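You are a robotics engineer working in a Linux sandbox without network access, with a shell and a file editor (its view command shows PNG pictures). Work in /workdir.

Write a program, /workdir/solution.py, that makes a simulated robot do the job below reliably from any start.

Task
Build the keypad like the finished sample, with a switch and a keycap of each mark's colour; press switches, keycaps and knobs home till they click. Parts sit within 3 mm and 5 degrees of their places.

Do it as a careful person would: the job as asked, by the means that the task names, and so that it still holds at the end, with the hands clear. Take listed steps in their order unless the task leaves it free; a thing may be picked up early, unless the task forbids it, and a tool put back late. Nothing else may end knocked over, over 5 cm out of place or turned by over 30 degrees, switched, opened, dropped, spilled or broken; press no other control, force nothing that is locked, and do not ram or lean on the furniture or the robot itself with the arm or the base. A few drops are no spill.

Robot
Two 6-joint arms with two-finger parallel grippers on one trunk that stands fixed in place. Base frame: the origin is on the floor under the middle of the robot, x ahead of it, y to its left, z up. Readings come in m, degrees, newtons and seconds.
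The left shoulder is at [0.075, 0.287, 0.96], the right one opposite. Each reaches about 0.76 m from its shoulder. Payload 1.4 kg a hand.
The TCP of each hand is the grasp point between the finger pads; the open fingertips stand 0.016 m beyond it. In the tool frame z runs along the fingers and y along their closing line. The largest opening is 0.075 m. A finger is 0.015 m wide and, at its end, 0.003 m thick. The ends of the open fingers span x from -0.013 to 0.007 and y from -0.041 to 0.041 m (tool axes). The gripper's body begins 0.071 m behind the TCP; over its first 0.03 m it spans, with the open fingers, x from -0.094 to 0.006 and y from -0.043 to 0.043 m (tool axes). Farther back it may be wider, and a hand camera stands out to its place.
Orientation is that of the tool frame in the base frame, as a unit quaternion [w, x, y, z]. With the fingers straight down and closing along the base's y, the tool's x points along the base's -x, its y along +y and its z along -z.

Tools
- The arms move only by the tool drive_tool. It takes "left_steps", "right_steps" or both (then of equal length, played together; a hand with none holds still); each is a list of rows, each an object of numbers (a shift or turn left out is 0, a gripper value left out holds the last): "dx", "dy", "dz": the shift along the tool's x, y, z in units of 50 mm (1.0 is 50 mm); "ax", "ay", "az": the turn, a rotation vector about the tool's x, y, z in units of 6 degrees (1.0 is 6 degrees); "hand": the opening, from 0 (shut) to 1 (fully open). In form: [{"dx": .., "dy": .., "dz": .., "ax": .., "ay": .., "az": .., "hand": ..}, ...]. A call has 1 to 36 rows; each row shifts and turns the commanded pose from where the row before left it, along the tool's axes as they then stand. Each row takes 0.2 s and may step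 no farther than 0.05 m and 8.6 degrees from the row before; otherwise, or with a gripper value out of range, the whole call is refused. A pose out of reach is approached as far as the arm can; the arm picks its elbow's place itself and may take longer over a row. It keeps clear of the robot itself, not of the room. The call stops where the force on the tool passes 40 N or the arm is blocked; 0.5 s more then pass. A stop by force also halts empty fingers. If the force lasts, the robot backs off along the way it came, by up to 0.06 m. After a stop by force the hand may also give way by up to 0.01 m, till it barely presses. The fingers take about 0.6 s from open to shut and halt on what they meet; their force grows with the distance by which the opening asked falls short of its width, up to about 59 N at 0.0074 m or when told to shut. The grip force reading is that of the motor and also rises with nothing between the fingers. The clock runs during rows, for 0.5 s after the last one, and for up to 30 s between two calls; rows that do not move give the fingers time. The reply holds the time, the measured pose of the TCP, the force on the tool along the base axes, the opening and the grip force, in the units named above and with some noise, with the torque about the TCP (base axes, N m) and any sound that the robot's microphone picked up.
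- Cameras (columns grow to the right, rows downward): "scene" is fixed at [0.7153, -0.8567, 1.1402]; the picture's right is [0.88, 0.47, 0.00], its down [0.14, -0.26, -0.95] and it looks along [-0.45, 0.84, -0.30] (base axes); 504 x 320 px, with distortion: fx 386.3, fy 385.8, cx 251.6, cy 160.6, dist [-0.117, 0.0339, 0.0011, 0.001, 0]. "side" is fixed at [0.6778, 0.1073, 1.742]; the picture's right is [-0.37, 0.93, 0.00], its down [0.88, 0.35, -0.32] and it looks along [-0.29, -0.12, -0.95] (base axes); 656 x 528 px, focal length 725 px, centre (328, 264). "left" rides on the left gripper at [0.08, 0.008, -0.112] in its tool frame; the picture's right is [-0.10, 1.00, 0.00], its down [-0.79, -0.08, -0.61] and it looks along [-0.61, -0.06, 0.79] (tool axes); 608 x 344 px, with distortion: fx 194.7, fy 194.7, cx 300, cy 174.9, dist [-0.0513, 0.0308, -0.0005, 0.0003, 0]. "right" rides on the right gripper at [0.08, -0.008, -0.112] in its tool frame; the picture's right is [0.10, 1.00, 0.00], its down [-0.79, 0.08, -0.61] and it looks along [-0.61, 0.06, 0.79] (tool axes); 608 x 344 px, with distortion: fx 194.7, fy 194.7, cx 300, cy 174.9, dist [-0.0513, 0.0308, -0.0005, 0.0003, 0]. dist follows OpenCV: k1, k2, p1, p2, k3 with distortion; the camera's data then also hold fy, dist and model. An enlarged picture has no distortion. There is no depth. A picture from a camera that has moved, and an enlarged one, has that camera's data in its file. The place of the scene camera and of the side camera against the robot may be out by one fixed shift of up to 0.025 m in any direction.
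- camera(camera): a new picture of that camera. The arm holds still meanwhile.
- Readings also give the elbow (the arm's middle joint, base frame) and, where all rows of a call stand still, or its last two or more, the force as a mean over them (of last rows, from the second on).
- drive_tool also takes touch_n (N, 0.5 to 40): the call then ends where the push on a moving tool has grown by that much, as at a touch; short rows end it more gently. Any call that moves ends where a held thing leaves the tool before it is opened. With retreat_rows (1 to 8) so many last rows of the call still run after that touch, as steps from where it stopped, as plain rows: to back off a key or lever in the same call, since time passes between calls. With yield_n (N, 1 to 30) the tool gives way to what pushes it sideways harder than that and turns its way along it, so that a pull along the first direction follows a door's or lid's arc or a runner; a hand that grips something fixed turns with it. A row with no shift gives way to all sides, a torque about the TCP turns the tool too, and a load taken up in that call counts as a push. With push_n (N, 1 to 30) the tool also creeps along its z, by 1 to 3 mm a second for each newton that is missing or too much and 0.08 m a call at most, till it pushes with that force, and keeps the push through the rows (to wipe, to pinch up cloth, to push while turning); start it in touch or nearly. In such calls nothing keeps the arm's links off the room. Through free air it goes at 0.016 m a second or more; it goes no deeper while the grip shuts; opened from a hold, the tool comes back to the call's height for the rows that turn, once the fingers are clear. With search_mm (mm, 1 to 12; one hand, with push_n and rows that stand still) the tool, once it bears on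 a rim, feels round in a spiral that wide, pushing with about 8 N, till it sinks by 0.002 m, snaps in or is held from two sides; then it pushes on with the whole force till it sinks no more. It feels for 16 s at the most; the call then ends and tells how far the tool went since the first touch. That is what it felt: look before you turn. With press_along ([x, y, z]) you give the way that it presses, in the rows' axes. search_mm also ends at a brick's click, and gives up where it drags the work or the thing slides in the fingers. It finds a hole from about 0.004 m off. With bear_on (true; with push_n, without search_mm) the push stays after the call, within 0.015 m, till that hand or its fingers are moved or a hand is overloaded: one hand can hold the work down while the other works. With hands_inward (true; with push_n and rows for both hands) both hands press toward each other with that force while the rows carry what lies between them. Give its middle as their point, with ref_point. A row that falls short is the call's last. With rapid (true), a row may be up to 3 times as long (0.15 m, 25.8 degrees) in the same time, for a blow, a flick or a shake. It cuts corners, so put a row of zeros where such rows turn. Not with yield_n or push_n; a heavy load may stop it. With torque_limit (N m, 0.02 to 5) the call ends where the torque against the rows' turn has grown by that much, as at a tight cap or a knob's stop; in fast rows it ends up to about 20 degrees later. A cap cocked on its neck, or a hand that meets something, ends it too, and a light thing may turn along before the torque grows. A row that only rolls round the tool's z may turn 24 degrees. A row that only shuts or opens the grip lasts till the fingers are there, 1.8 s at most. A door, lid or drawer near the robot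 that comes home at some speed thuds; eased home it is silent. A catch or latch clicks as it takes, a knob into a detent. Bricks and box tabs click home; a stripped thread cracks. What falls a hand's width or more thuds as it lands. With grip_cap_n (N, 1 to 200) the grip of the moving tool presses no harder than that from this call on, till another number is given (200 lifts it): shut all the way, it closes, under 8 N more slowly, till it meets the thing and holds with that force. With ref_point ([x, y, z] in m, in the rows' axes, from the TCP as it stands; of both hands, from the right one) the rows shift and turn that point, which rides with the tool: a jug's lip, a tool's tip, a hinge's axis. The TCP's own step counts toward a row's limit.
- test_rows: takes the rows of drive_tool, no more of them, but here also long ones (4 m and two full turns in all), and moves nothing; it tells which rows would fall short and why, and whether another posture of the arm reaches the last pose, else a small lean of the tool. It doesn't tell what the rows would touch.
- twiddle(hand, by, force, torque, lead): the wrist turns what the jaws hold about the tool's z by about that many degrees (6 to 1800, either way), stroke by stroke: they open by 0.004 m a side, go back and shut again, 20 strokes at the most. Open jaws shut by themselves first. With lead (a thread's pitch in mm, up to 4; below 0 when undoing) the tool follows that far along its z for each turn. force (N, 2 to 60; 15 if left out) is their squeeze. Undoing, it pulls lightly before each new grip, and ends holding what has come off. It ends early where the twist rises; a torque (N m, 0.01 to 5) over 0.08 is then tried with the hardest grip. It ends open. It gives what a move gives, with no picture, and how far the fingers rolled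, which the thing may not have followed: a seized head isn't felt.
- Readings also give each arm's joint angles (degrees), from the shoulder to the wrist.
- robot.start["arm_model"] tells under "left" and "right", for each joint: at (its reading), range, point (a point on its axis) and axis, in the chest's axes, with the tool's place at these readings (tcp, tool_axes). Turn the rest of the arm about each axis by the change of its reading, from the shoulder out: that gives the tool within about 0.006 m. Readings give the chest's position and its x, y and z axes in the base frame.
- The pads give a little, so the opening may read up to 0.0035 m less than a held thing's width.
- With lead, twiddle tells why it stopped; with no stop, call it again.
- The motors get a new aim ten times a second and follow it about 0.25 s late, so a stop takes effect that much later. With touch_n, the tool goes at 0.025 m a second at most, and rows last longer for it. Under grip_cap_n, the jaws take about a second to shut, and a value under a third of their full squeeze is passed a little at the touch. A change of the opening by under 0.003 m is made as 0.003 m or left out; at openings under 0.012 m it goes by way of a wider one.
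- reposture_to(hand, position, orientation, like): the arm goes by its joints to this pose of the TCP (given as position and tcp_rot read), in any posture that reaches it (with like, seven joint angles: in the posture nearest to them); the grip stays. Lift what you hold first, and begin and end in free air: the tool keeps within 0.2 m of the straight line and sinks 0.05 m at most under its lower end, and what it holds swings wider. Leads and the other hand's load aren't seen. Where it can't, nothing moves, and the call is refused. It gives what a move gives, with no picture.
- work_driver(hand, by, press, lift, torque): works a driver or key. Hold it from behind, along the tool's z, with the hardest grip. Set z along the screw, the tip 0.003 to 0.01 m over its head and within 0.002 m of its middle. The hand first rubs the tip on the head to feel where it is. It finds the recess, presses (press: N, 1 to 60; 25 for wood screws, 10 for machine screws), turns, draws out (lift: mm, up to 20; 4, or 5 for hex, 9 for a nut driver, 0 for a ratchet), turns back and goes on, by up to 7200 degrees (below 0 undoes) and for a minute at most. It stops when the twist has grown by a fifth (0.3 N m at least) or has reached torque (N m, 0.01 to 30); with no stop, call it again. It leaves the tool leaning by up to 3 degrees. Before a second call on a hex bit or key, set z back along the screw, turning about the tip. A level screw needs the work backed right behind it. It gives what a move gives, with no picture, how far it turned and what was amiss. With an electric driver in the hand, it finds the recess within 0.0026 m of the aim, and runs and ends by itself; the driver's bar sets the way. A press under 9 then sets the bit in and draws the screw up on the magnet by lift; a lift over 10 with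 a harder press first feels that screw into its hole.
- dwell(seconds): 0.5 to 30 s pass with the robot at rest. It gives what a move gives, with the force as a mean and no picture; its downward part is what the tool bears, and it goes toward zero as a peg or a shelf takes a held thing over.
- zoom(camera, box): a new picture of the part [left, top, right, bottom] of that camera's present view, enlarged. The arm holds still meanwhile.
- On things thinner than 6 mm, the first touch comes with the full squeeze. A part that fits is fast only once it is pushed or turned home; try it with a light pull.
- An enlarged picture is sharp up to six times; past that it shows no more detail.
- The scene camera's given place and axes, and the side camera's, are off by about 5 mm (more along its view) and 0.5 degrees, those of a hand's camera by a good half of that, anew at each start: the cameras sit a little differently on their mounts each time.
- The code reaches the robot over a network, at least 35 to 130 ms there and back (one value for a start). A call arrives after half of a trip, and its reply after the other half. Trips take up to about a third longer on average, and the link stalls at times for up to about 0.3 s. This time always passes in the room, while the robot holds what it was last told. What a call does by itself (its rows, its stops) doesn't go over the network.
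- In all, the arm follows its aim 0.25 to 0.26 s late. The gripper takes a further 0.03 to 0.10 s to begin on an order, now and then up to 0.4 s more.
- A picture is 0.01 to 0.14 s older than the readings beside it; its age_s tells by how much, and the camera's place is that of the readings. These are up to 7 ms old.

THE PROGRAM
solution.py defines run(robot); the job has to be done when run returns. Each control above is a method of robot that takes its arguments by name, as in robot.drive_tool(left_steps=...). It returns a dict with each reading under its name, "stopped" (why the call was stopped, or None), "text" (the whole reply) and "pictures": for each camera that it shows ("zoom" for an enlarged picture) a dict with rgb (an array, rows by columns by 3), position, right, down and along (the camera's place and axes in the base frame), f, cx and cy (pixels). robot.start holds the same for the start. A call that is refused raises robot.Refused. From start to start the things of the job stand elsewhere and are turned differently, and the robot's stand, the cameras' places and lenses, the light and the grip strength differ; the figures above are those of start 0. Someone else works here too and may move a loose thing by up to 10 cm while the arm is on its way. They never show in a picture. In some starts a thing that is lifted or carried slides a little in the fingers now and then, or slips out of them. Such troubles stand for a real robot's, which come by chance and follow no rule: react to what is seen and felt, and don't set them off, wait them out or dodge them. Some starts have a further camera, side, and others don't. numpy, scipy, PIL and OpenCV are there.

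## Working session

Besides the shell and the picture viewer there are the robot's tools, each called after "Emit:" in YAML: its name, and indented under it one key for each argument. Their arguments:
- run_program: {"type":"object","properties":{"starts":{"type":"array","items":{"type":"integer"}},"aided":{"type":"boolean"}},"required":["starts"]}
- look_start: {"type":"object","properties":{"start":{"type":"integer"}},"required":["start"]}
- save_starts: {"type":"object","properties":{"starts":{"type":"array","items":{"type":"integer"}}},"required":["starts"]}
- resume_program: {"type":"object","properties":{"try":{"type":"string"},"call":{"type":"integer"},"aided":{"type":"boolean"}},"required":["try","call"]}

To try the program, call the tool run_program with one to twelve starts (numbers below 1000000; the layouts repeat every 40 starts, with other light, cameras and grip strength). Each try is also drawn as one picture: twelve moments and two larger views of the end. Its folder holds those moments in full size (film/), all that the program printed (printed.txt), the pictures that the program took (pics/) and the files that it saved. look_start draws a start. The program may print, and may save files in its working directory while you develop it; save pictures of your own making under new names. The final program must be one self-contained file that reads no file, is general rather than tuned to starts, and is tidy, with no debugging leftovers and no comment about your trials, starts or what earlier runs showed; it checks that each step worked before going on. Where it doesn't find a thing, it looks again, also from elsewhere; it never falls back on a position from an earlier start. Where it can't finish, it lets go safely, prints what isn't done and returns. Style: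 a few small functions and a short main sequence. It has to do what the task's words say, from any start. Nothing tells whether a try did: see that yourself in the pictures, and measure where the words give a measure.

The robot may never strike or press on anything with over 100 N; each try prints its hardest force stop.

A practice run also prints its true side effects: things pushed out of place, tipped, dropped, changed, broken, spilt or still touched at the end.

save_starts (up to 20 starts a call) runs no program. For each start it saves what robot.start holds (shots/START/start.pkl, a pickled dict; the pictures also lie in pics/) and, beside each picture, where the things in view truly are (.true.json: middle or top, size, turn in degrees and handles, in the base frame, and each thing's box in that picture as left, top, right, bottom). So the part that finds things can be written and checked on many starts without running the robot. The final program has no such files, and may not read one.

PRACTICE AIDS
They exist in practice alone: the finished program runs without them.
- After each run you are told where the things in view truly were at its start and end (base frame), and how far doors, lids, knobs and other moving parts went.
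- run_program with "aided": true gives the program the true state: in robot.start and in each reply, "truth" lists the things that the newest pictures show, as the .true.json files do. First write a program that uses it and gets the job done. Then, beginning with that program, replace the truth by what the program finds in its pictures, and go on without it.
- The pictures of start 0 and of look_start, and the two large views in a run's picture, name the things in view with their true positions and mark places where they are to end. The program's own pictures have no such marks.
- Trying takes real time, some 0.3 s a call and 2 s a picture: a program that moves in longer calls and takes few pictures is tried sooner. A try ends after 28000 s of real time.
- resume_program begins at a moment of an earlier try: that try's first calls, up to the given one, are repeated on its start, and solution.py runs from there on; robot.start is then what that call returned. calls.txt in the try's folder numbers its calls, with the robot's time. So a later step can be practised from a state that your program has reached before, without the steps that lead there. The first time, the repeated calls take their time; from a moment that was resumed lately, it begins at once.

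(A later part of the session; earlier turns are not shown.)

```bash
cd /workdir; ls; ls dev dev/src; wc -l dev/src/*.py dev/prog.py; cat solution.py | head -30
```

```text
dev
pics
runs
shots
solution.py
start0
view
dev:
__pycache__
an1.py
an2.py
an3.py
arm.py
dbg.py
dim2.py
dim3.py
dim4.py
dims.py
e1.py
e10.py
e11.py
e12.py
e13.py
e14.py
e15.py
e16.py
e17.py
e18.py
e19.py
e2.py
e3.py
e4.py
e5.py
e6.py
e7.py
e8.py
e9.py
ed.py
fing.py
fing2.py
fit0.py
grid.py
k1.py
k2.py
kin.py
lay.py
lib0.py
lib1.py
maps.py
mk.sh
prog.py
prog_026.py
prog_029.py
prog_033.py
reach.py
reach2.py
replay.py
samples.pkl
samples2.pkl
sheet.py
sheet2.py
show.py
slabs.pkl
spot1.py
src
src_023
src_029
src_030
src_033
sv.py
sv2.py
t1.py
t10.py
t11.py
t12.py
t13.py
t14.py
t15.py
t2.py
t3.py
t4.py
t5.py
t6.py
t7.py
t8.py
t9.py
trk.py
vis0.py
wrap.py

dev/src:
a_head.py
b_view.py
c_find.py
d_arm.py
e_bench.py
f_plan.py
g_job.py
   222 dev/src/a_head.py
   165 dev/src/b_view.py
   131 dev/src/c_find.py
   211 dev/src/d_arm.py
   247 dev/src/e_bench.py
   222 dev/src/f_plan.py
   346 dev/src/g_job.py
  1544 dev/prog.py
  3088 total
import sys; sys.path.insert(0,'/workdir/dev')
import e19
run=e19.run
```

```bash
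cd /workdir/dev; cat src/a_head.py src/b_view.py
```

```text
"""Builds the keypad with two arms, guided by the cameras on their wrists.

Things are found by fitting the edges of their shapes to the pictures. The hand, the part in it and
the seat are measured in one and the same picture, so the errors of the arm's readings drop out.
"""
import copy
from contextlib import contextmanager, suppress
from dataclasses import dataclass, replace
from functools import cached_property
from itertools import product

import cv2
import numpy as np
from scipy.optimize import linear_sum_assignment
from scipy.spatial import ConvexHull
from scipy.spatial.transform import Rotation

MM = 0.001
DEG = np.pi / 180
UP = np.array([0.0, 0.0, 1.0])
TABLE = 0.75
HUES = {"red": 4, "orange": 27, "yellow": 48, "green": 130, "blue": 216, "purple": 268}
BRASS = 38.5


class Setback(Exception):
    """A step did not work out, and the part has to be begun anew."""


# ---------------------------------------------------------------- poses and shapes

def rot(vector):
    return cv2.Rodrigues(np.array(vector, float))[0]


def rotvec(R):
    return Rotation.from_matrix(R).as_rotvec()


def norm(vector):
    return np.linalg.norm(vector, axis=-1)


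class Pose:
    def __init__(self, p=(0, 0, 0), R=np.eye(3)):
        self.p, self.R = np.array(p, float), np.array(R, float)

    def __matmul__(self, other):
        if isinstance(other, Pose):
            return Pose(self @ other.p, self.R @ other.R)
        return np.asarray(other) @ self.R.T + self.p

    @property
    def inv(self):
        return Pose(-self.R.T @ self.p, self.R.T)

    @property
    def yaw(self):
        return np.arctan2(self.R[1, 0], self.R[0, 0])

    @property
    def lean(self):
        return np.arccos(min(1.0, self.R[2, 2]))

    def moved(self, shift):
        return Pose(self.p + shift, self.R)

    def raised(self, height):
        return self.moved(height * UP)

    def turned(self, yaw):
        return Pose(self.p, self.R @ rot(yaw * UP))


def flat(x, y, z, yaw=0.0):
    return Pose((x, y, z), rot(yaw * UP))


def apart(a, b):
    return norm((a.p - b.p)[:2])


def turn_between(a, b):
    return norm(rotvec(a.R @ b.R.T))


def glide(start, end, pace, turn):
    """Poses that lead from one pose to another, in steps of at most so many metres and radians."""
    step = start.inv @ end
    n = int(max(norm(step.p) / pace, norm(rotvec(step.R)) / turn)) + 1
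    return [start @ Pose(step.p * k, rot(rotvec(step.R) * k)) for k in np.arange(1, n + 1) / n]


def ring(hx, hy, z, r=0.0, x=0.0, y=0.0):
    """Corners of a level rectangle with half sides hx and hy, rounded by r."""
    arc = np.linspace(0, np.pi / 2, 7 if r else 1)
    return [(x + a * (hx - r + r * np.cos(t)), y + b * (hy - r + r * np.sin(t)), z)
            for a, b, t in product((-1, 1), (-1, 1), arc)]


class Solid:
    """The convex hull of points given in millimetres. A shape is a list of solids."""

    def __init__(self, *rings, crease=25):
        self.points = np.unique(np.vstack(rings).round(4), axis=0) * MM
        hull = ConvexHull(self.points)
        face, corner = np.nonzero(hull.neighbors > np.arange(len(hull.neighbors))[:, None])
        sides = hull.equations[np.c_[face, hull.neighbors[face, corner]]]
        ends = self.points[hull.simplices[face[:, None], (corner[:, None] + [1, 2]) % 3]]
        bend = np.arccos(np.clip((sides[:, 0, :3] * sides[:, 1, :3]).sum(1), -1, 1)) / DEG
        self.sides, self.ends, self.sharp = sides[bend > 0.01], ends[bend > 0.01], bend[bend > 0.01] > crease
        self.planes = np.unique(hull.equations.round(7), axis=0)

    def at(self, pose):
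        solid, back = copy.copy(self), np.vstack([np.c_[pose.inv.R, pose.inv.p], [0, 0, 0, 1]])
        solid.points, solid.ends = pose @ self.points, pose @ self.ends
        solid.sides, solid.planes = self.sides @ back, self.planes @ back
        return solid

    def edges(self, eye):
        facing = (self.sides @ np.r_[eye, 1] > 0).sum(1)
        return self.ends[(facing == 1) | (facing == 2) & self.sharp]

    def hides(self, eye, points, grow):
        slope = (points - eye) @ self.planes[:, :3].T + 1e-12
        cut = (grow - self.planes @ np.r_[eye, 1]) / slope
        return np.where(slope < 0, cut, 0).max(1) < np.where(slope > 0, cut, 1).min(1).clip(None, 1)

    def clearance(self, points):
        return (points @ self.planes[:, :3].T + self.planes[:, 3]).max(-1)


def placed(shape, pose):
    return [solid.at(pose) for solid in shape]


def prism(hx, hy, z0, z1, r=0.0, x=0.0, y=0.0):
    return Solid(ring(hx, hy, z0, r, x, y), ring(hx, hy, z1, r, x, y))


def patch(hx, hy, z, r=0.0, x=0.0, y=0.0):
    return Solid(ring(hx, hy, z - 0.02, r, x, y), ring(hx, hy, z, r, x, y), crease=180)


def fingers(opening):
    corners = [(7, 0, 15.3), (7, 2.8, 15.3), (-5, 0, 15.3), (-5, 2.8, 15.3), (6.3, 1.4, 16), (6.3, 2.1, 16),
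               (-4.3, 1.4, 16), (-4.3, 2.1, 16), (7, 0, -6), (7, 6.5, -6), (-27.5, 0, -6), (-27.5, 6.5, -6)]
    return [Solid([(x, side * (y + opening / MM / 2), z) for x, y, z in corners], crease=180) for side in (-1, 1)]


PITCH = 19.05
SOCKETS = (np.arange(6) - 2.5) * PITCH
POSTS = (-76.0, 76.0)
CASE_FOOT = TABLE + 2 * MM
MARKS = [patch(7.04, 4.55, 14, x=x, y=-16.48) for x in SOCKETS]
CASE = ([prism(93.05, 24.05, 0, 14, 4.2)] + MARKS + [patch(7.17, 7.17, 14, x=x) for x in SOCKETS]
        + [Solid(ring(7.05, 0.01, 3.86, x=x, y=-24.05), ring(7.05, 0.01, 10.06, x=x, y=-24.05), crease=180)
           for x in SOCKETS]
        + [Solid(ring(3, 3, 14, 3, x), ring(3, 3, 32.3, 3, x), ring(1.9, 1.9, 33.4, 1.9, x)) for x in POSTS])


@dataclass(eq=False)
class Kind:
    """A sort of part. Lengths are in metres, heights are counted from the part's foot."""
    name: str
    shape: list
    turns: int      # in how many ways round it fits
    width: float    # between the fingers
    height: float
    grip: float     # height of the fingertips on it
    home: float = 0.0    # height of its foot in the case, once it is home
    rim: float = 0.0     # how far above home it comes to rest if it misses its seat
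    plunge: float = 0.0  # how far it may be lowered beyond that without being pressed
    clicks: bool = True
    sign: Solid = None   # a hollow by which it is told from other sorts
    case: Pose = None    # for the case taken by a post: the case's own frame
    toppled: bool = False

    @cached_property
    def points(self):
        return np.vstack([solid.points for solid in self.shape])

    @property
    def face(self):
        """The height of the face that shows its colour from above."""
        return 0.0112 if self.name == "switch" else self.height

    @property
    def large(self):
        return self.name in ("bezel", "case")


def toppled(kind, lean, *hollow):
    """A sort of part as it lies when turned about its y axis by so many degrees, with a hollow in its foot."""
    shape = placed(kind.shape + list(hollow), Pose(R=rot([0, lean * DEG, 0])))
    low, high = np.percentile(np.vstack([solid.points for solid in shape]), [0, 100], axis=0)
    shape = placed(shape, Pose([-(low[0] + high[0]) / 2, 0, -low[2]]))
    turns, sign = (kind.turns, shape[-1]) if lean == 180 else (1, None)
    return replace(kind, shape=shape, turns=turns, sign=sign, height=high[2] - low[2], grip=0.0035, toppled=True)


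WELL = patch(3.6, 3.6, 11.22)
SWITCH = Kind("switch", [prism(6.92, 6.92, 0.55, 5),
                         Solid(ring(7.8, 7.8, 5), ring(7.8, 7.8, 7), ring(6.62, 6.62, 11.2), crease=10),
                         WELL, prism(2.05, 0.68, 11.2, 15.05), prism(0.68, 2.05, 11.2, 15.05)],
              4, 0.0156, 0.015, 0.0048, 0.0094, 0.0050, 0.006, sign=WELL)
KEYCAP = Kind("keycap", [Solid(ring(9, 9, 0, 1.3), ring(8.72, 8.72, 4.2, 1.5), ring(7.22, 7.22, 9.5, 1.7), crease=40)],
              4, 0.018, 0.0095, 0.0028, 0.0204, 0.0042, 0.006)
BEZEL = Kind("bezel", [prism(93, 24, 0, 8, 4.2), patch(58.4, 10.33, 8, 1.5)] + [patch(3.4, 3.4, 8, 3.4, x) for x in POSTS],
             2, 0.048, 0.008, 0.0025, 0.014, 0.0194, 0.010, clicks=False)
KNOB = Kind("knob", [Solid(ring(9.98, 9.98, 0.49, 9.98), ring(9.98, 9.98, 15.18, 9.98), ring(9.42, 9.42, 16.11, 9.42),
                           crease=50)],
            24, 0.020, 0.016, 0.0055, 0.022, 0.0114, 0.009)
TOPPLED = ([toppled(SWITCH, lean) for lean in (78, 92, 106, 145)]
           + [toppled(KEYCAP, lean, patch(2.3, 2.3, 0)) for lean in (102, 180)]
           + [toppled(KNOB, lean, patch(3.1, 3.1, 0.49, 3.1)) for lean in (90, 180)])
SEATS = [(kind, flat(x * MM, 0, kind.home))
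         for kind, places in ((SWITCH, SOCKETS), (KEYCAP, SOCKETS), (BEZEL, [0]), (KNOB, POSTS)) for x in places]
FRAME = ([prism(93, 6.83, 0, 8, y=y) for y in (-17.17, 17.17)] + [prism(17.3, 24, 0, 8, x=x) for x in (-75.7, 75.7)])
SAMPLE = CASE + [solid for kind, seat in SEATS if kind is not SWITCH for solid in placed(kind.shape, seat)]


# ---------------------------------------------------------------- pictures

def grain(image, blur):
    """The direction of the edge at each pixel, as a vector of the doubled angle."""
    gx, gy = (cv2.Sobel(image, -1, i, 1 - i) / 8 for i in (1, 0))
    xx, xy, yy = ((a * b).sum(2) for a, b in ((gx, gx), (gx, gy), (gy, gy)))
    return cv2.GaussianBlur(np.dstack([xx - yy, 2 * xy]) / (xx + yy + 4.0 ** 2)[..., None], (0, 0), blur)


def stencil(pixels, normals):
    """What grain() gives for an outline, and the pixel of its upper left corner."""
    pixels = pixels.round().astype(int)
    corner = pixels.min(0)
    image = np.zeros((*(pixels.max(0) - corner + 1)[::-1], 2), np.float32)
    nx, ny = normals.T
    np.add.at(image, tuple((pixels - corner).T[::-1]), np.c_[nx * nx - ny * ny, 2 * nx * ny] / len(pixels))
    return image, corner


def best_slide(scores):
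    """Which of several maps of scores has the highest one, and how far from the map's middle (0 if none fits)."""
    k, row, column = np.unravel_index(np.argmax(scores), np.shape(scores))
    return k, (np.array([column, row]) - len(scores[k]) // 2) * (scores[k][row, column] > -1)


def hue_gap(a, b):
    return np.abs((a - b + 180) % 360 - 180)


class View:
    """A picture without distortion. Its screens are solids known to stand in the line of sight."""

    def __init__(self, picture, pose, screens=()):
        self.rgb, self.pose, self.screens = picture["rgb"], pose, list(screens)
        self.f, self.centre = picture["f"], np.array([picture["cx"], picture["cy"]]) - 0.5
        self.size = np.array(self.rgb.shape[1::-1])

    @cached_property
    def smooth(self):
        return cv2.GaussianBlur(self.rgb.astype(np.float32), (0, 0), 0.8)

    @cached_property
    def grain(self):
        return grain(self.smooth, 1.5)

    @cached_property
    def hues(self):
        """The hue of each pixel under white light; NaN where it has hardly any colour."""
        pixels = self.smooth[::4, ::4].reshape(-1, 3) + 4
        cast = np.median(pixels / pixels.mean(1, keepdims=True), axis=0).astype(np.float32)
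        hue, saturation, value = cv2.split(cv2.cvtColor(self.smooth / cast.clip(0.85, 1.15), cv2.COLOR_RGB2HSV))
        return np.where((saturation > 0.33) & (saturation * value > 20), hue, np.nan)

    def pixel(self, points):
        v = self.pose.inv @ points
        return v[..., :2] / np.maximum(v[..., 2:], MM) * self.f + self.centre

    def ground(self, pixel, height):
        ray = self.pose.R @ np.r_[pixel - self.centre, self.f]
        return self.pose.p + ray * (height - self.pose.p[2]) / min(ray[2], -1.0)

    def scale(self, point):
        return self.f / max((self.pose.inv @ point)[2], 0.07)

    def shows(self, points, border=3):
        pixels = self.pixel(points)
        seen = np.all((pixels > border) & (pixels < self.size - 1 - border), axis=1)
        for solid in self.screens:
            seen[seen] = ~solid.hides(self.pose.p, points[seen], 0.5 * MM)
        return seen

    def outline(self, shape, pose, step=4.0):
        """Points on the visible edges of a shape, in its own frame, with their normals in the picture."""
        eye = pose.inv @ self.pose.p
        ends = np.vstack([solid.edges(eye) for solid in shape] + [np.zeros((1, 2, 3))])
        span = np.diff(self.pixel(pose @ ends), axis=1)[:, 0]
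        length = np.minimum(norm(span), 2000) + 1e-9
        total = np.r_[0, np.cumsum(length)]
        at = np.arange(step / 2, total[-1], step)
        k = np.searchsorted(total, at) - 1
        points = ends[k, 0] + (ends[k, 1] - ends[k, 0]) * ((at - total[k]) / length[k])[:, None]
        seen = self.shows(pose @ points)
        for solid in shape:
            seen[seen] = ~solid.hides(eye, points[seen], -0.04 * MM)
        return points[seen], (span[k, ::-1] * [1, -1] / norm(span[k])[:, None])[seen]

    def match(self, shape, pose, reach):
        """How well a shape's outline suits the picture when slid by up to so many pixels, and the outline's middle."""
        points, normals = self.outline(shape, pose)
        if len(points) < 12:
            return np.full((2 * reach + 1, 2 * reach + 1), -1.0), self.centre
        pixels, field = self.pixel(pose @ points), cv2.copyMakeBorder(self.grain, *[reach] * 4, cv2.BORDER_CONSTANT)
        image, (x, y) = stencil(pixels, normals)
        window = field[y:y + image.shape[0] + 2 * reach, x:x + image.shape[1] + 2 * reach]
        return cv2.matchTemplate(window, image, cv2.TM_CCORR), pixels.mean(0)

    def align(self, shape, poses, reach):
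        """Of the poses, each slid by up to so many pixels, the one whose outline suits the picture best."""
        scores, middles = zip(*(self.match(shape, pose, reach) for pose in poses))
        k, slide = best_slide(scores)
        a, b = (np.r_[middles[k] - self.centre + shift, self.f] for shift in (0, slide))
        return self.pose @ Pose(R=rot(np.cross(a / norm(a), b / norm(b)))) @ self.pose.inv @ poses[k]

    def nearest_edges(self, pixels, normals, reach):
        """How far along each normal the next edge lies, and how clear it is (0 to 1)."""
        steps = np.arange(-reach - 2, reach + 3)
        across, along = pixels[:, None] + steps[:, None] * normals[:, None], normals[:, None, ::-1] * [1, -1]
        profile = sum(cv2.remap(self.smooth, (across + k * along).astype(np.float32), None, cv2.INTER_LINEAR,
                                borderMode=cv2.BORDER_REPLICATE) for k in (-2, 0, 2)) / 3
        slope = norm(profile[:, 2:] - profile[:, :-2])
        before, peak, after = slope[:, :-2], slope[:, 1:-1], slope[:, 2:]
        clear = peak ** 2 / (peak ** 2 + 10 ** 2) * ((peak >= before) & (peak > after))
        pick = np.arange(len(pixels)), np.argmax(clear * peak ** 0.3 * np.exp(-(steps[2:-2] / reach) ** 2), axis=1)
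        fine = 0.5 * (before - after)[pick] / np.minimum((before + after - 2 * peak)[pick], -1e-6)
        return steps[2:-2][pick[1]] + fine.clip(-1, 1), clear[pick]

    def refine(self, shape, prior, shift, turn, reaches=(8, 6, 4, 3, 2)):
        """Draws a shape onto the edges in the picture, allowing for about that much shift and turn.

        Returns the pose and the share of the outline that lies on an edge.
        """
        pose, stiffness = prior, np.diag(np.r_[shift * np.ones(3), turn * np.ones(3)] ** -2)
        for reach in reaches:
            points, normals = self.outline(shape, pose)
            if len(points) < 12:
                return prior, 0.0
            pixels = self.pixel(pose @ points)
            offset, clear = self.nearest_edges(pixels, normals, reach)
            edges = pixels + offset[:, None] * normals
            for _ in range(3):
                local, drift = self.pose.inv @ pose, prior.inv @ pose
                v = local @ points
                miss = ((edges - self.pixel(pose @ points)) * normals).sum(1)
                pull = np.c_[normals, -(normals * v[:, :2]).sum(1) / v[:, 2]] * (self.f / v[:, 2:]) @ local.R
                J = np.c_[pull, np.cross(points, pull)]
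                weighted = J.T * (clear / (1 + (5 * miss / reach) ** 2) / 0.8 ** 2)
                step = np.linalg.solve(weighted @ J + stiffness,
                                       weighted @ miss - stiffness @ np.r_[drift.p, rotvec(drift.R)])
                pose = pose @ Pose(step[:3], rot(step[3:]))
        return pose, float(np.mean(clear * (np.abs(miss) < 1)))

    def backing(self, shape, pose):
        """The share of a shape's outline that lies on an edge."""
        points, normals = self.outline(shape, pose, 1.5)
        if not len(points):
            return 0.0
        offset, clear = self.nearest_edges(self.pixel(pose @ points), normals, 2)
        return float(np.mean(clear * (np.abs(offset) < 1.2)))

    def mask(self, shape, pose):
        image = np.zeros(self.rgb.shape[:2], np.uint8)
        for solid in shape:
            corners = self.pixel(pose @ solid.points).clip(-5000, 5000).round().astype(np.int32)
            cv2.fillConvexPoly(image, cv2.convexHull(corners), 1)
        return image > 0

    def hue(self, shape, pose, share=0.25):
        """The prevailing hue within a shape's outline, glare left out; NaN if too small a share has one."""
        inside = self.mask(shape, pose)
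        coloured = inside & np.isfinite(self.hues)
        if coloured.sum() < max(4, share * inside.sum()):
            return np.nan
        hues, light = self.hues[coloured], self.smooth[coloured].max(1)
        return float(np.median((hues[light <= max(240, np.percentile(light, 15))] + 40) % 360) - 40)
```

```bash
cd /workdir/dev; cat src/c_find.py
```

```text
# ---------------------------------------------------------------- finding things

@dataclass(eq=False)
class Part:
    kind: Kind
    colour: str
    pose: Pose
    quality: float

    @property
    def label(self):
        return self.kind.name, self.colour


AREA = np.array([[0.18, -0.48], [0.74, 0.62]])


def slab_outlines(view, cell=2.5 * MM):
    """Places on the table, as (x, y, yaw), where the picture hints at the outline of a keypad."""
    xs, ys = np.meshgrid(np.arange(*AREA[:, 0], cell), np.arange(*AREA[:, 1], cell))
    points = np.dstack([xs, ys, np.full_like(xs, TABLE + 0.014)])
    seen = view.shows(points.reshape(-1, 3), 6).reshape(xs.shape)
    x, y, w, h = cv2.boundingRect(seen.astype(np.uint8))
    xs, ys, points, seen = (a[y:y + max(h, 1), x:x + max(w, 1)] for a in (xs, ys, points, seen))
    top = cv2.remap(view.smooth, view.pixel(points).astype(np.float32), None, cv2.INTER_LINEAR)
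    field = cv2.copyMakeBorder(grain(top, 1.2) * seen[..., None], *[50] * 4, cv2.BORDER_CONSTANT)
    rim = np.array([(x, 24 * s, 0, 1) for x in range(-90, 91, 3) for s in (-1, 1)]
                   + [(93 * s, y, 1, 0) for y in np.arange(-21, 22, 1.5) for s in (-1, 1)])
    best, yaws = np.zeros(xs.shape), np.zeros(xs.shape)
    for yaw, scale in product(np.arange(0, 180, 5) * DEG, (0.92, 1.0, 1.08)):
        R = rot(yaw * UP)[:2, :2]
        image, (x, y) = stencil(rim[:, :2] @ R.T * scale * MM / cell, rim[:, 2:] @ R.T)
        score = cv2.matchTemplate(field, image, cv2.TM_CCORR)[50 + y:, 50 + x:][:xs.shape[0], :xs.shape[1]]
        yaws[score > best], best = yaw, np.maximum(best, score)
    for _ in range(8):
        at = np.unravel_index(best.argmax(), best.shape)
        if best[at] < 0.2:
            break
        yield xs[at], ys[at], yaws[at]
        best[np.hypot(xs - xs[at], ys - ys[at]) < 0.02] = 0


def coloured(view, pose):
    """Whether several colours show within the outline of a keypad."""
    hues = view.hues[view.mask([prism(58, 24, 0, 20)], pose)]
    shown = [np.sum(hue_gap(hues, hue) < 12) > 12 * (view.scale(pose.p) * MM) ** 2 for hue in HUES.values()]
    return sum(shown) >= 4


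def find_slabs(view, shapes):
    """The best fit in a picture, as (pose, quality), of each of the named shapes that it shows."""
    fits = []
    for (x, y, yaw), (name, shape) in product(slab_outlines(view), shapes.items()):
        for half_turn in (0,) if name == "bezel" else (0, np.pi):
            guess = flat(x, y, CASE_FOOT, yaw + half_turn)
            pose = view.align(shape, [guess.turned(k * DEG) for k in (-3, 0, 3)], 14)
            pose, quality = view.refine(shape, pose, 0.015, 3 * DEG, (10, 8, 6, 4, 3, 2))
            if abs(pose.p[2] - TABLE) < 0.04 and pose.lean < 9 * DEG and (name == "bezel") != coloured(view, pose):
                fits.append((quality * view.shows(pose @ shape[0].points + 0.015 * UP).mean() ** 0.3, name, pose))
    found = {}
    for quality, name, pose in sorted(fits, key=lambda fit: -fit[0]):
        if quality > 0.5 and name not in found and all(apart(pose, other) > 0.045 for other, _ in found.values()):
            found[name] = pose, quality
    return found


def colour_spots(view, covered):
    """Places on the table where the picture shows a patch of colour of about a part's size."""
    hues = np.where(covered, np.nan, view.hues)
    spots = []
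    for hue, spread in ((0, 14), (42, 28), (134, 45), (218, 25), (268, 25)):
        mask = cv2.morphologyEx((hue_gap(hues, hue) <= spread).astype(np.uint8), cv2.MORPH_CLOSE, np.ones((3, 3)))
        _, _, stats, middles = cv2.connectedComponentsWithStats(mask)
        for (_, _, w, h, area), middle in zip(stats[1:], middles[1:]):
            spot = view.ground(middle, TABLE + 0.007)
            scale = view.scale(spot) * MM
            inside = np.all((spot[:2] > AREA[0]) & (spot[:2] < AREA[1]))
            if inside and area > max(20, 35 * scale ** 2) and max(w, h) < 70 * scale:
                spots.append(spot)
    return spots


def doubt(kind):
    """How far a part at rest may be turned from where it is expected, about its three axes."""
    return np.array([1.2, 4 if kind.toppled else 1.2, 0.01 if kind.turns > 4 else 4]) * DEG


def fit_part(view, kind, spot):
    """A part of a given sort fitted to a spot of colour, or None if the picture speaks against it."""
    yaws = {1: range(0, 360, 10), 4: range(0, 90, 9)}.get(kind.turns, [0])
    reach = int(9 * MM * view.scale(spot)) + 2
    pose = view.align(kind.shape, [flat(*spot[:2], TABLE, yaw * DEG) for yaw in yaws], reach)
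    pose, quality = view.refine(kind.shape, pose, 0.01, doubt(kind), (6, 4, 3, 2) if reach > 20 else (4, 3, 2))
    hue, brass = view.hue(kind.shape, pose, 0.12 if kind.toppled else 0.25), kind.name == "knob"
    if quality < 0.4 or np.isnan(hue) or brass and hue_gap(hue, BRASS) > 7.5:
        return None
    if kind.sign and view.backing([kind.sign], pose) <= 0.55:
        return None
    return Part(kind, "brass" if brass else min(HUES, key=lambda name: hue_gap(HUES[name], hue)), pose, quality)


def merit(part):
    """The quality of a fit, made comparable between sorts: the plain outline of a keycap fits most readily."""
    return part.quality - 0.15 * (part.kind.name == "keycap") + 0.1 * (part.kind.toppled and bool(part.kind.sign))


def identify(view, spot, upset):
    """The part at a spot of colour, if any. Those that are upset, given by name and colour, may lie any way up."""
    part = fit_part(view, SWITCH, spot) or surest(fit_part(view, kind, spot) for kind in (KEYCAP, KNOB))
    hue, scale = view.hue([prism(6, 6, -3, 3)], Pose(spot), 0.1), view.scale(spot)
    for name, colour in upset:
        if hue_gap(hue, HUES.get(colour, BRASS)) < 15:
            lying = surest(fit_part(view, kind, spot) for kind in TOPPLED if kind.name == name)
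            if lying and (not part or merit(lying) > merit(part) + (0.05 if scale > 1600 else -0.05)):
                part = lying
    return part and replace(part, quality=part.quality * min(1.0, scale / 2500) ** 0.5)


def surest(parts):
    return max(filter(None, parts), key=lambda part: part.quality, default=None)


def find_parts(view, covered, upset):
    parts = []
    found = filter(None, (identify(view, spot, upset) for spot in colour_spots(view, covered)))
    for part in sorted(found, key=lambda part: -part.quality):
        if all(apart(part.pose, other.pose) > 0.014 for other in parts):
            parts.append(part)
    return parts
```

```bash
cd /workdir/dev; cat src/d_arm.py src/e_bench.py
```

```text
# ---------------------------------------------------------------- the arms

BASES = {"left": np.array([0.06, 0.3, 0.96]), "right": np.array([0.06, -0.3, 0.96])}
STIFFNESS = np.array([80, 80, 80, 10, 10, 10.0])
TIP = np.array([6.3, 0, 15.7]) * MM
FULL_OPENING = 0.075
USUAL_LAG = np.array([0, 0, -3 * MM, 0, 0, 0])
LAG_RANGE = np.r_[[8 * MM] * 3, [5 * DEG] * 3]
CLEAR = TABLE + 0.065


def tool(heading, tilt):
    """The hand's axes with the fingers down, then swung by tilt towards the heading."""
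    return rot(heading * UP) @ rot([0, -tilt, 0]) @ np.diag([-1.0, 1, -1])


def joints_for(side, pose):
    wrist = pose @ [-0.044, 0, -0.1662] - BASES[side]
    swing = np.arctan2(wrist[1], wrist[0])
    R = rot(-swing * UP) @ pose.R
    yaw, pitch = np.arcsin(np.clip(R[1, 2], -1, 1)), np.arctan2(-R[2, 2], R[0, 2])
    across = (rot([0, pitch, 0]) @ rot(yaw * UP)).T @ R[:, 1]
    out, up = np.hypot(*wrist[:2]) - 0.02 - 0.074 * np.cos(pitch), wrist[2] + 0.074 * np.sin(pitch)
    upper, fore, span = 0.264, np.hypot(0.245, 0.06), np.hypot(out, up)
    shoulder = np.pi / 2 - np.arctan2(up, out) - corner_angle(upper, span, fore)
    elbow = np.pi - corner_angle(upper, fore, span) + np.arctan2(0.06, 0.245)
    roll = np.arctan2(across[2], across[1])
    return np.array([swing, shoulder, elbow, pitch - shoulder - elbow + np.pi / 2, yaw, roll])


def corner_angle(a, b, opposite):
    return np.arccos(np.clip((a * a + b * b - opposite * opposite) / (2 * a * b), -1, 1))


def pose_for(side, q):
    pose = Pose(BASES[side])
    for turn, link in (([0, 0, q[0]], [0.02, 0, 0]), ([0, q[1], 0], [0, 0, 0.264]),
                       ([0, q[2] - np.pi / 2, 0], [0.245, 0, 0.06]), ([0, q[3], 0], [0.074, 0, 0]),
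                       ([0, 0, q[4]], [0, 0, 0]), ([q[5], 0, 0], [0.1662, 0, -0.044])):
        pose = pose @ Pose(R=rot(turn)) @ Pose(link)
    return pose @ Pose(R=rot([0, np.pi / 2, 0]))


class Arm:
    """One arm. aim is the commanded pose, tcp the one that is read, hand the best guess at the true one."""

    def __init__(self, robot, side):
        self.robot, self.side = robot, side
        self.skew, self.lag, self.shortfalls, self.balked = Pose(), USUAL_LAG, 0, []
        self.holding, self.held, self.clicks, self.parked = None, None, 0, False
        self.read(robot.start)
        self.aim = self.tcp
        self.lens = picture = robot.start["pictures"][side]
        axes = Rotation.from_matrix(np.array([picture["right"], picture["down"], picture["along"]]).T)
        self.mount = self.tcp.inv @ Pose(picture["position"], axes.as_matrix())

    def read(self, reply):
        w, x, y, z = reply[self.side + "_tcp_rot"]
        self.tcp = Pose(reply[self.side + "_position"], Rotation.from_quat([x, y, z, w]).as_matrix())
        self.opening, self.joints = reply[self.side + "_width"], list(reply[self.side + "_joint angles"])
        heard = str(reply.get("heard"))
        self.clicks += heard.count("snap") + heard.count("click") - heard.count("pop")

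    @property
    def hand(self):
        return self.tcp @ self.skew

    def send(self, rows):
        reply = self.robot.drive_tool(**{self.side + "_steps": rows})
        self.read(reply)
        self.parked = False
        self.shortfalls += "out of reach" in reply["text"]
        if reply["stopped"]:
            self.aim = self.tcp
        return not reply["stopped"]

    def drive(self, path, rest=1, opening=None):
        """Leads the aim through the poses. False if the arm was stopped on the way."""
        rows = []
        for pose in path:
            for goal in glide(self.aim, pose, 0.045, 0.14):
                row, self.aim = self.aim.inv @ goal, goal
                values = np.r_[row.p / 0.05, rotvec(row.R) / (6 * DEG)].tolist()
                rows.append(dict(zip(("dx", "dy", "dz", "ax", "ay", "az"), values)))
        rows += [{"dx": 0.0} for _ in range(rest)]
        if opening is not None:
            rows[0]["hand"] = min(1.0, opening / FULL_OPENING)
        finished = all(self.send(rows[k:k + 36]) for k in range(0, len(rows), 36))
        if self.holding and self.opening < 0.4 * self.holding.kind.width:
            self.holding = None
            raise Setback("it slipped out of the fingers")
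        return finished

    def grip(self, opening):
        self.send([{"hand": min(1.0, opening / FULL_OPENING)}])

    def lift(self, height, pace=0.012):
        return self.drive(glide(self.aim, self.aim.raised(height), pace, 1))

    def settle(self):
        """Goes down in short steps until the hand no longer follows."""
        for _ in range(5):
            height = self.tcp.p[2]
            if not self.lift(-0.007) or height - self.tcp.p[2] < 0.003:
                return

    def bottom(self, tcp):
        """The height of the lowest point of the fingers and of what they hold."""
        points = np.vstack([TIP, self.held @ self.holding.kind.points]) if self.holding else TIP[None]
        return (tcp @ self.skew @ points)[:, 2].min()

    def rise(self, level=CLEAR):
        if self.bottom(self.tcp) < level - 0.008:
            self.lift(level + 4 * MM - self.bottom(self.aim))

    def travel(self, hand, opening=None):
        """Rises clear of the things on the table, then swings the joints to a pose in free air."""
        goal = hand @ self.skew.inv
        for _ in range(4):
            self.rise(min(CLEAR, self.bottom(goal)) if apart(goal, self.tcp) < 0.03 else CLEAR)
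            start, end = joints_for(self.side, self.aim), joints_for(self.side, goal)
            n = int(max(np.abs(end - start).max() / 0.09, norm(goal.p - self.aim.p) / 0.03)) + 1
            floors = np.linspace(self.bottom(self.aim), self.bottom(goal), n + 1)[1:]
            path = [pose_for(self.side, q) for q in np.linspace(start, end, n + 1)[1:]]
            path = [pose.raised(max(0, z - self.bottom(pose))) for pose, z in zip(path, floors)]
            if self.drive(path, 2, opening) and self.on_aim():
                return
        self.balked.append(hand)
        raise Setback("the arm does not get there")

    def on_aim(self):
        """Whether the hand is where it was sent. If not, the aim is set anew to where it is."""
        if not self.shortfalls and norm(self.aim.p - self.tcp.p) < 0.02 and turn_between(self.aim, self.tcp) < 7 * DEG:
            return True
        self.aim, self.lag, self.shortfalls = self.tcp, USUAL_LAG, 0
        x, y, z, w = Rotation.from_matrix(self.tcp.R).as_quat().tolist()
        with suppress(self.robot.Refused):
            self.read(self.robot.reposture_to(hand=self.side, position=self.tcp.p.tolist(), orientation=[w, x, y, z],
                                              like=self.joints))
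        return False

    def approach(self, hand):
        """Comes down on a pose, always by the same loop, so that the joints lag by the same amount."""
        goal = hand @ self.skew.inv
        end = Pose(goal.p + self.lag[:3], rot(self.lag[3:]) @ goal.R)
        sideways = rot(joints_for(self.side, end)[0] * UP)[:, 1]
        loop = ((10, 26), (10, 26), (4, 25), (0, 22), (0, 17), (0, 12), (0, 8), (0, 4), (0, 0))
        out = [self.aim.raised(h) for h in (0.012, 0.024)] if self.aim.p[2] < end.p[2] + 0.02 else []
        self.drive(out + [end.moved((side * sideways + up * UP) * MM) for side, up in loop])
        if self.shortfalls > 1:
            raise Setback("it is out of reach this way")

    def learn(self, gain, touching=False):
        """Takes note of how far the last approach ended from its aim."""
        lag = np.r_[self.aim.p - self.tcp.p, rotvec(self.aim.R @ self.tcp.R.T)]
        lag = self.lag + gain * (lag - self.lag) * ([1, 1, 0, 0, 0, 0] if touching else 1)
        self.lag = np.clip(lag, USUAL_LAG - LAG_RANGE, USUAL_LAG + LAG_RANGE)

    def yielding(self, force):
        """How far the joints give when the fingertips bear on something with a force."""
        q = joints_for(self.side, self.tcp)
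        here = pose_for(self.side, q) @ TIP
        return np.array([(pose_for(self.side, q + d) @ TIP - here) @ force / 1e-6 for d in np.eye(6) * 1e-6]) / STIFFNESS

    def press(self, newtons, rub=0.0):
        """Presses straight down on what the hand touches, circling by rub, and lets off again."""
        start, q, give = self.aim, joints_for(self.side, self.aim), self.yielding(-newtons * UP)
        give *= min(1.0, 0.14 / norm(pose_for(self.side, q + give).p - self.tcp.p))
        ramp = [pose_for(self.side, q + give * k) for k in (0.15, 0.3, 0.45, 0.6, 0.75, 0.9, 1)]
        circle = [ramp[-1].moved(rot(k * UP)[:, 0] * rub) for k in range(13 if rub else 2)]
        if not self.drive(ramp + circle + ramp[::-2] + [start], rest=0):
            self.aim = self.tcp

    def look(self, point, zoom):
        camera = self.hand @ self.mount
        whole = View(self.lens, camera)
        half = whole.size / zoom / 2
        middle = np.clip(whole.pixel(point), half, whole.size - half)
        reply = self.robot.zoom(camera=self.side, box=np.r_[middle - half, middle + half].tolist())
        if self.side + "_position" in reply:
            self.read(reply)
        return View(reply["pictures"]["zoom"], self.hand @ self.mount, placed(fingers(self.opening), self.hand))

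    def level(self, pose):
        """Corrects the hand's tilt so that a thing seen at a pose lies level. Returns the correction."""
        fix = Pose(self.tcp.p, rot(np.cross(pose.R[:, 2], UP))) @ Pose(-self.tcp.p)
        skew = self.tcp.R.T @ fix.R @ self.hand.R
        if norm(rotvec(skew)) > 10 * DEG:
            return Pose()
        self.skew = Pose(R=skew)
        return fix

    def picture_fingers(self):
        """Pictures of the fingers at three openings, each with their shape, in the hand's frame."""
        shots = []
        for opening in (0.05, 0.035, 0.02):
            self.grip(opening)
            view = self.look(self.hand @ [0, 0, 0.008], 6)
            view.pose, view.screens = self.mount, []
            shots.append((view, fingers(self.opening)))
        return shots

    def place_camera(self, shots):
        """Corrects the camera's place on the hand by where it sees the fingers."""
        guesses = [Pose(self.mount.p * k) for k in np.linspace(-0.08, 0.08, 33)]
        k, slide = best_slide([sum(view.match(shape, guess, 60)[0] for view, shape in shots) for guess in guesses])
        guess = guesses[k].moved(self.mount.R[:, :2] @ slide / shots[0][0].scale(guesses[k].p))
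        offsets = [view.refine(shape, guess, MM, 0.05 * DEG, (3, 2))[0].p for view, shape in shots]
        self.mount = self.mount.moved(-np.median(offsets, axis=0))


# ---------------------------------------------------------------- what is where

STATIONS = [("left", 0.45, 0.11), ("left", 0.48, 0.36), ("left", 0.30, 0.36), ("left", 0.30, 0.10),
            ("right", 0.46, -0.16), ("right", 0.30, -0.17),
            ("right", 0.38, -0.03), ("right", 0.48, -0.04), ("right", 0.52, -0.29), ("right", 0.38, -0.31),
            ("left", 0.38, 0.02), ("left", 0.38, 0.24), ("left", 0.52, 0.21), ("left", 0.39, 0.48)]
FIRST_ROUND = 6
FOOTPRINT = np.array([(x, y, 0) for x in np.linspace(-93, 93, 7) for y in (-24, 24)]) * MM


def track(view, shape, pose, reach, turn=0, sway=3 * DEG):
    """Finds a thing again that is expected within some metres and degrees of a pose."""
    guesses = [pose.turned(k * DEG) for k in range(-turn, turn + 1, 2)]
    guess = view.align(shape, guesses, int(reach * view.scale(pose.p)) + 4)
    if not turn:
        guess = Pose(guess.p, pose.R)
    return view.refine(shape, guess, 0.01, np.array([sway, sway, 3 * DEG]))


def borne_out(view, pose, quality):
    """Whether a fit of a long thing is good, and enough of it is in view to trust that."""
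    return quality > 0.58 and view.shows(pose @ FOOTPRINT + 0.008 * UP).mean() > 0.3


def distance(points, side):
    return norm((points - BASES[side])[..., :2])


def nearest_side(point):
    return min(BASES, key=lambda side: distance(point, side))


def box(kind):
    return prism(93 if kind is BEZEL else kind.width / MM / 2, kind.width / MM / 2, -20, kind.height / MM)


class Bench:
    """The arms, and what is known about the things on the table."""

    def __init__(self, robot):
        self.robot, self.arms = robot, {side: Arm(robot, side) for side in BASES}
        self.loose, self.fitted = [], []
        self.case = self.sample = self.site = None
        self.sureness = {"case": 0.0, "sample": 0.0}
        self.mark_hues = [[] for _ in MARKS]
        self.colours = self.extent = None
        self.lost_at, self.vain_searches = np.array([0.45, 0.0]), 0
        self.handled, self.upset = None, set()

    @property
    def keypad(self):
        return CASE + [solid for kind, pose in self.fitted for solid in placed(kind.shape, pose)]

    @property
    def clicks(self):
        return sum(arm.clicks for arm in self.arms.values())

    def begin_step(self):
        self.vain_searches = 0
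        for arm in self.arms.values():
            arm.balked = []

    def use(self, side):
        for arm in self.arms.values():
            if arm.side != side:
                self.park(arm)
        return self.arms[side]

    def park(self, arm):
        if not arm.parked:
            arm.travel(Pose((0.27, 1.55 * BASES[arm.side][1], 0.95), tool(0, 0)))
            arm.parked = True

    def slabs(self):
        return [(name, shape, pose) for name, shape, pose in
                (("case", self.keypad, self.case), ("sample", SAMPLE, self.sample)) if pose]

    def obstacles(self, but=None, case=True):
        solids = [box(part.kind).at(part.pose) for part in self.loose if part is not but]
        solids += [prism(96, 27, -20, 42).at(self.sample)] if self.sample else []
        solids += [prism(3, 3, 0, 33.4, x=x).at(self.case) for x in POSTS]
        if case:
            solids += placed([prism(93, 24, -20, 14)] + [box(kind).at(pose) for kind, pose in self.fitted], self.case)
        return solids

    def tall_things(self):
        solids = [solid for kind, pose in self.fitted if kind in (KEYCAP, KNOB) for solid in placed(kind.shape, pose)]
        return placed(solids, self.case)

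    def agreement(self, view, case):
        """How many of the keys' places show their own colour with the case at a pose, less those that show another."""
        tops = list(MARKS)
        for kind, pose in self.fitted:
            if kind in (SWITCH, KEYCAP):
                tops[np.abs(SOCKETS * MM - pose.p[0]).argmin()] = patch(6.5, 6.5, kind.face / MM).at(pose)
        gaps = hue_gap(patch_hues(view, case, tops), [HUES[colour] for colour in self.colours[:len(tops)]])
        return np.sum(gaps < 15) - np.sum(gaps > 25)

    def track_case(self, view, reach, turn):
        """Finds the case again in a picture. As its keys are all alike in shape, their colours have a say."""
        pose, _ = track(view, self.keypad, self.case, reach, turn)
        guesses = [pose @ Pose((k * PITCH * MM, 0, 0)) for k in (0, -1, 1, -2, 2)]
        fits = [view.refine(self.keypad, guess, 0.01, 3 * DEG) for guess in guesses]
        return max(fits, key=lambda fit: fit[1] + 0.05 * self.agreement(view, fit[0]))

    def outside(self, points):
        """How far points lie beyond the part of the table on which things were seen."""
        return np.maximum(self.extent[0] - points[..., :2], points[..., :2] - self.extent[1]).max(-1)

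    def known(self, kind, colour):
        return [part for part in self.loose if part.label == (kind.name, colour)]

    def best(self, kind, colour):
        return max(self.known(kind, colour), key=lambda part: part.quality, default=None)

    def note(self, part):
        """Enters a sighting, unless a better one of the same part is there."""
        twins = [other for other in self.loose if other.kind.large == part.kind.large
                 and apart(other.pose, part.pose) < (0.03 if other.label == part.label else 0.012)]
        if all(other.quality < part.quality for other in twins):
            self.loose = [other for other in self.loose if other not in twins] + [part]

    def scan_slabs(self, arm, view):
        shapes = {"case": self.keypad, "sample": SAMPLE, "bezel": BEZEL.shape}
        found = find_slabs(view, shapes)
        if not found:
            return
        pose, quality = max(found.values(), key=lambda fit: fit[1])
        fix = arm.level(pose) if quality > 0.65 else Pose()
        view.pose, view.screens = fix @ view.pose, placed(view.screens, fix)
        for name, (pose, quality) in found.items():
            pose = fix @ pose
            if any(other != name and apart(pose, at) < 0.045 and self.sureness[other] > quality
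                   for other, _, at in self.slabs()):
                continue
            if name == "bezel":
                self.note(Part(BEZEL, "white", pose, 0.7 * quality))
            elif quality > self.sureness[name]:
                self.sureness[name] = quality
                setattr(self, name, pose)
            if name == "case" and quality > 0.6:
                for hues, hue in zip(self.mark_hues, patch_hues(view, pose, MARKS)):
                    hues += [hue] if np.isfinite(hue) else []

    def scan_slabs_again(self, view):
        """Renews the poses of the long things that a picture shows well."""
        for name, shape, pose in self.slabs():
            fit, quality = self.track_case(view, 0.03, 4) if name == "case" else track(view, shape, pose, 0.03, 4)
            if borne_out(view, fit, quality):
                setattr(self, name, fit)
        for bezel in self.known(BEZEL, "white"):
            fit, quality = track(view, BEZEL.shape, bezel.pose, 0.03, 4)
            if borne_out(view, fit, quality):
                bezel.pose = fit

    def covered(self, view):
        """The pixels in which no loose part is looked for. An upset part may lie on the case."""
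        covered = np.zeros(view.rgb.shape[:2], bool)
        for name, shape, pose in self.slabs():
            fit, quality = track(view, shape, pose, 0.03, 4)
            details = [solid for solid in shape if np.ptp(solid.points[:, 0]) < 0.03]
            only_details = name == "case" and self.upset and quality > 0.5
            covered |= view.mask(details if only_details else shape, fit if quality > 0.5 else pose)
        return cv2.dilate(covered.astype(np.uint8), np.ones((3, 3))) > 0

    def belongs(self, part):
        """Whether a sighting is likely to be a bit of the sample or of the keypad rather than a loose part."""
        for name, _, pose in self.slabs():
            at = pose.inv @ part.pose
            if np.all(np.abs(at.p[:2]) < (0.098, 0.030)):
                fitted = any(kind.name == part.kind.name and apart(seat, at) < 0.012 for kind, seat in self.fitted)
                return fitted and name == "case" or part.quality < (0.3 if name == "case" and part.label in self.upset else 0.6)
        return False

    def scan_parts(self, view, afresh=False):
        """Enters the small parts in a picture; afresh, it first forgets those that it should show."""
        if afresh:
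            self.scan_slabs_again(view)
            self.loose = [part for part in self.loose if part.kind.large
                          or not view.shows(part.pose.p[None], 0.015 * view.scale(part.pose.p))[0]]
        for part in find_parts(view, self.covered(view), self.upset):
            self.note(part)
        self.loose = [part for part in self.loose if not self.belongs(part)]

    def visit(self, station, height=0.92):
        side, x, y = station
        arm, tilt = self.use(side), np.clip((distance(np.array([x, y, 0]), side) - 0.34) * 3.0, 0, 0.75)
        arm.travel(Pose((x, y, height), tool(0, tilt)), None if arm.holding else 0.05)
        view = arm.look(arm.hand @ [0.08, 0, 0.2], 1.7)
        self.scan_slabs(arm, view)
        self.scan_parts(view)
        return arm

    def search(self, found, near):
        """Looks from station after station, the nearest first, until something is found."""
        for station in sorted(STATIONS, key=lambda station: norm(station[1:] - near[:2] - [0.03, 0])):
            if found():
                break
            self.visit(station)
        return found()

    def lose_case(self):
        self.lost_at, self.case, self.sureness["case"] = self.case.p, None, 0.0

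    def find_case(self):
        if not self.search(lambda: self.case, self.lost_at):
            self.vain_searches += 1
            raise Setback("the case is not to be seen")

    def locate(self, kind, colour):
        """The best sighting of a part. One that is missing is first looked for from close by where it was."""
        self.find_case()
        self.handled = kind.name, colour
        if not self.best(kind, colour) and self.handled in self.upset:
            with suppress(Setback):
                self.visit((nearest_side(self.lost_at), min(self.lost_at[0] + 0.02, 0.55), self.lost_at[1]), 0.84)
        if not self.search(lambda: self.best(kind, colour), self.lost_at):
            self.vain_searches += 1
            raise Setback("it is not to be seen")
        return self.best(kind, colour)


def patch_hues(view, case, patches):
    seen = view.shows(case @ [solid.points.mean(0) for solid in patches], 8)
    return np.array([view.hue([solid], case) if shown else np.nan for solid, shown in zip(patches, seen)])


def survey(bench):
    """Maps the table, finds each camera's place on its hand and reads the colours of the marks."""
    shots = {side: [] for side in BASES}
    for k, station in enumerate(STATIONS):
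        if k >= FIRST_ROUND and bench.case and bench.sample and all(bench.mark_hues):
            break
        arm = bench.visit(station)
        if len(shots[arm.side]) < 6:
            shots[arm.side] += arm.picture_fingers()
    for side, arm in bench.arms.items():
        arm.place_camera(shots[side])
    if not bench.case or sum(not hues for hues in bench.mark_hues) > 1:
        raise Setback("the case and its marks are not to be seen")
    gaps = [[np.sum(hue_gap(np.array(hues), hue)) for hue in HUES.values()] for hues in bench.mark_hues]
    bench.colours = [list(HUES)[k] for k in linear_sum_assignment(gaps)[1]] * 2 + ["white", "brass", "brass"]
    points = [pose @ corner for _, _, pose in bench.slabs() for corner in FOOTPRINT]
    points += [part.pose.p for part in bench.loose if part.quality > 0.45]
    bench.extent = np.min(points, axis=0)[:2], np.max(points, axis=0)[:2]
```

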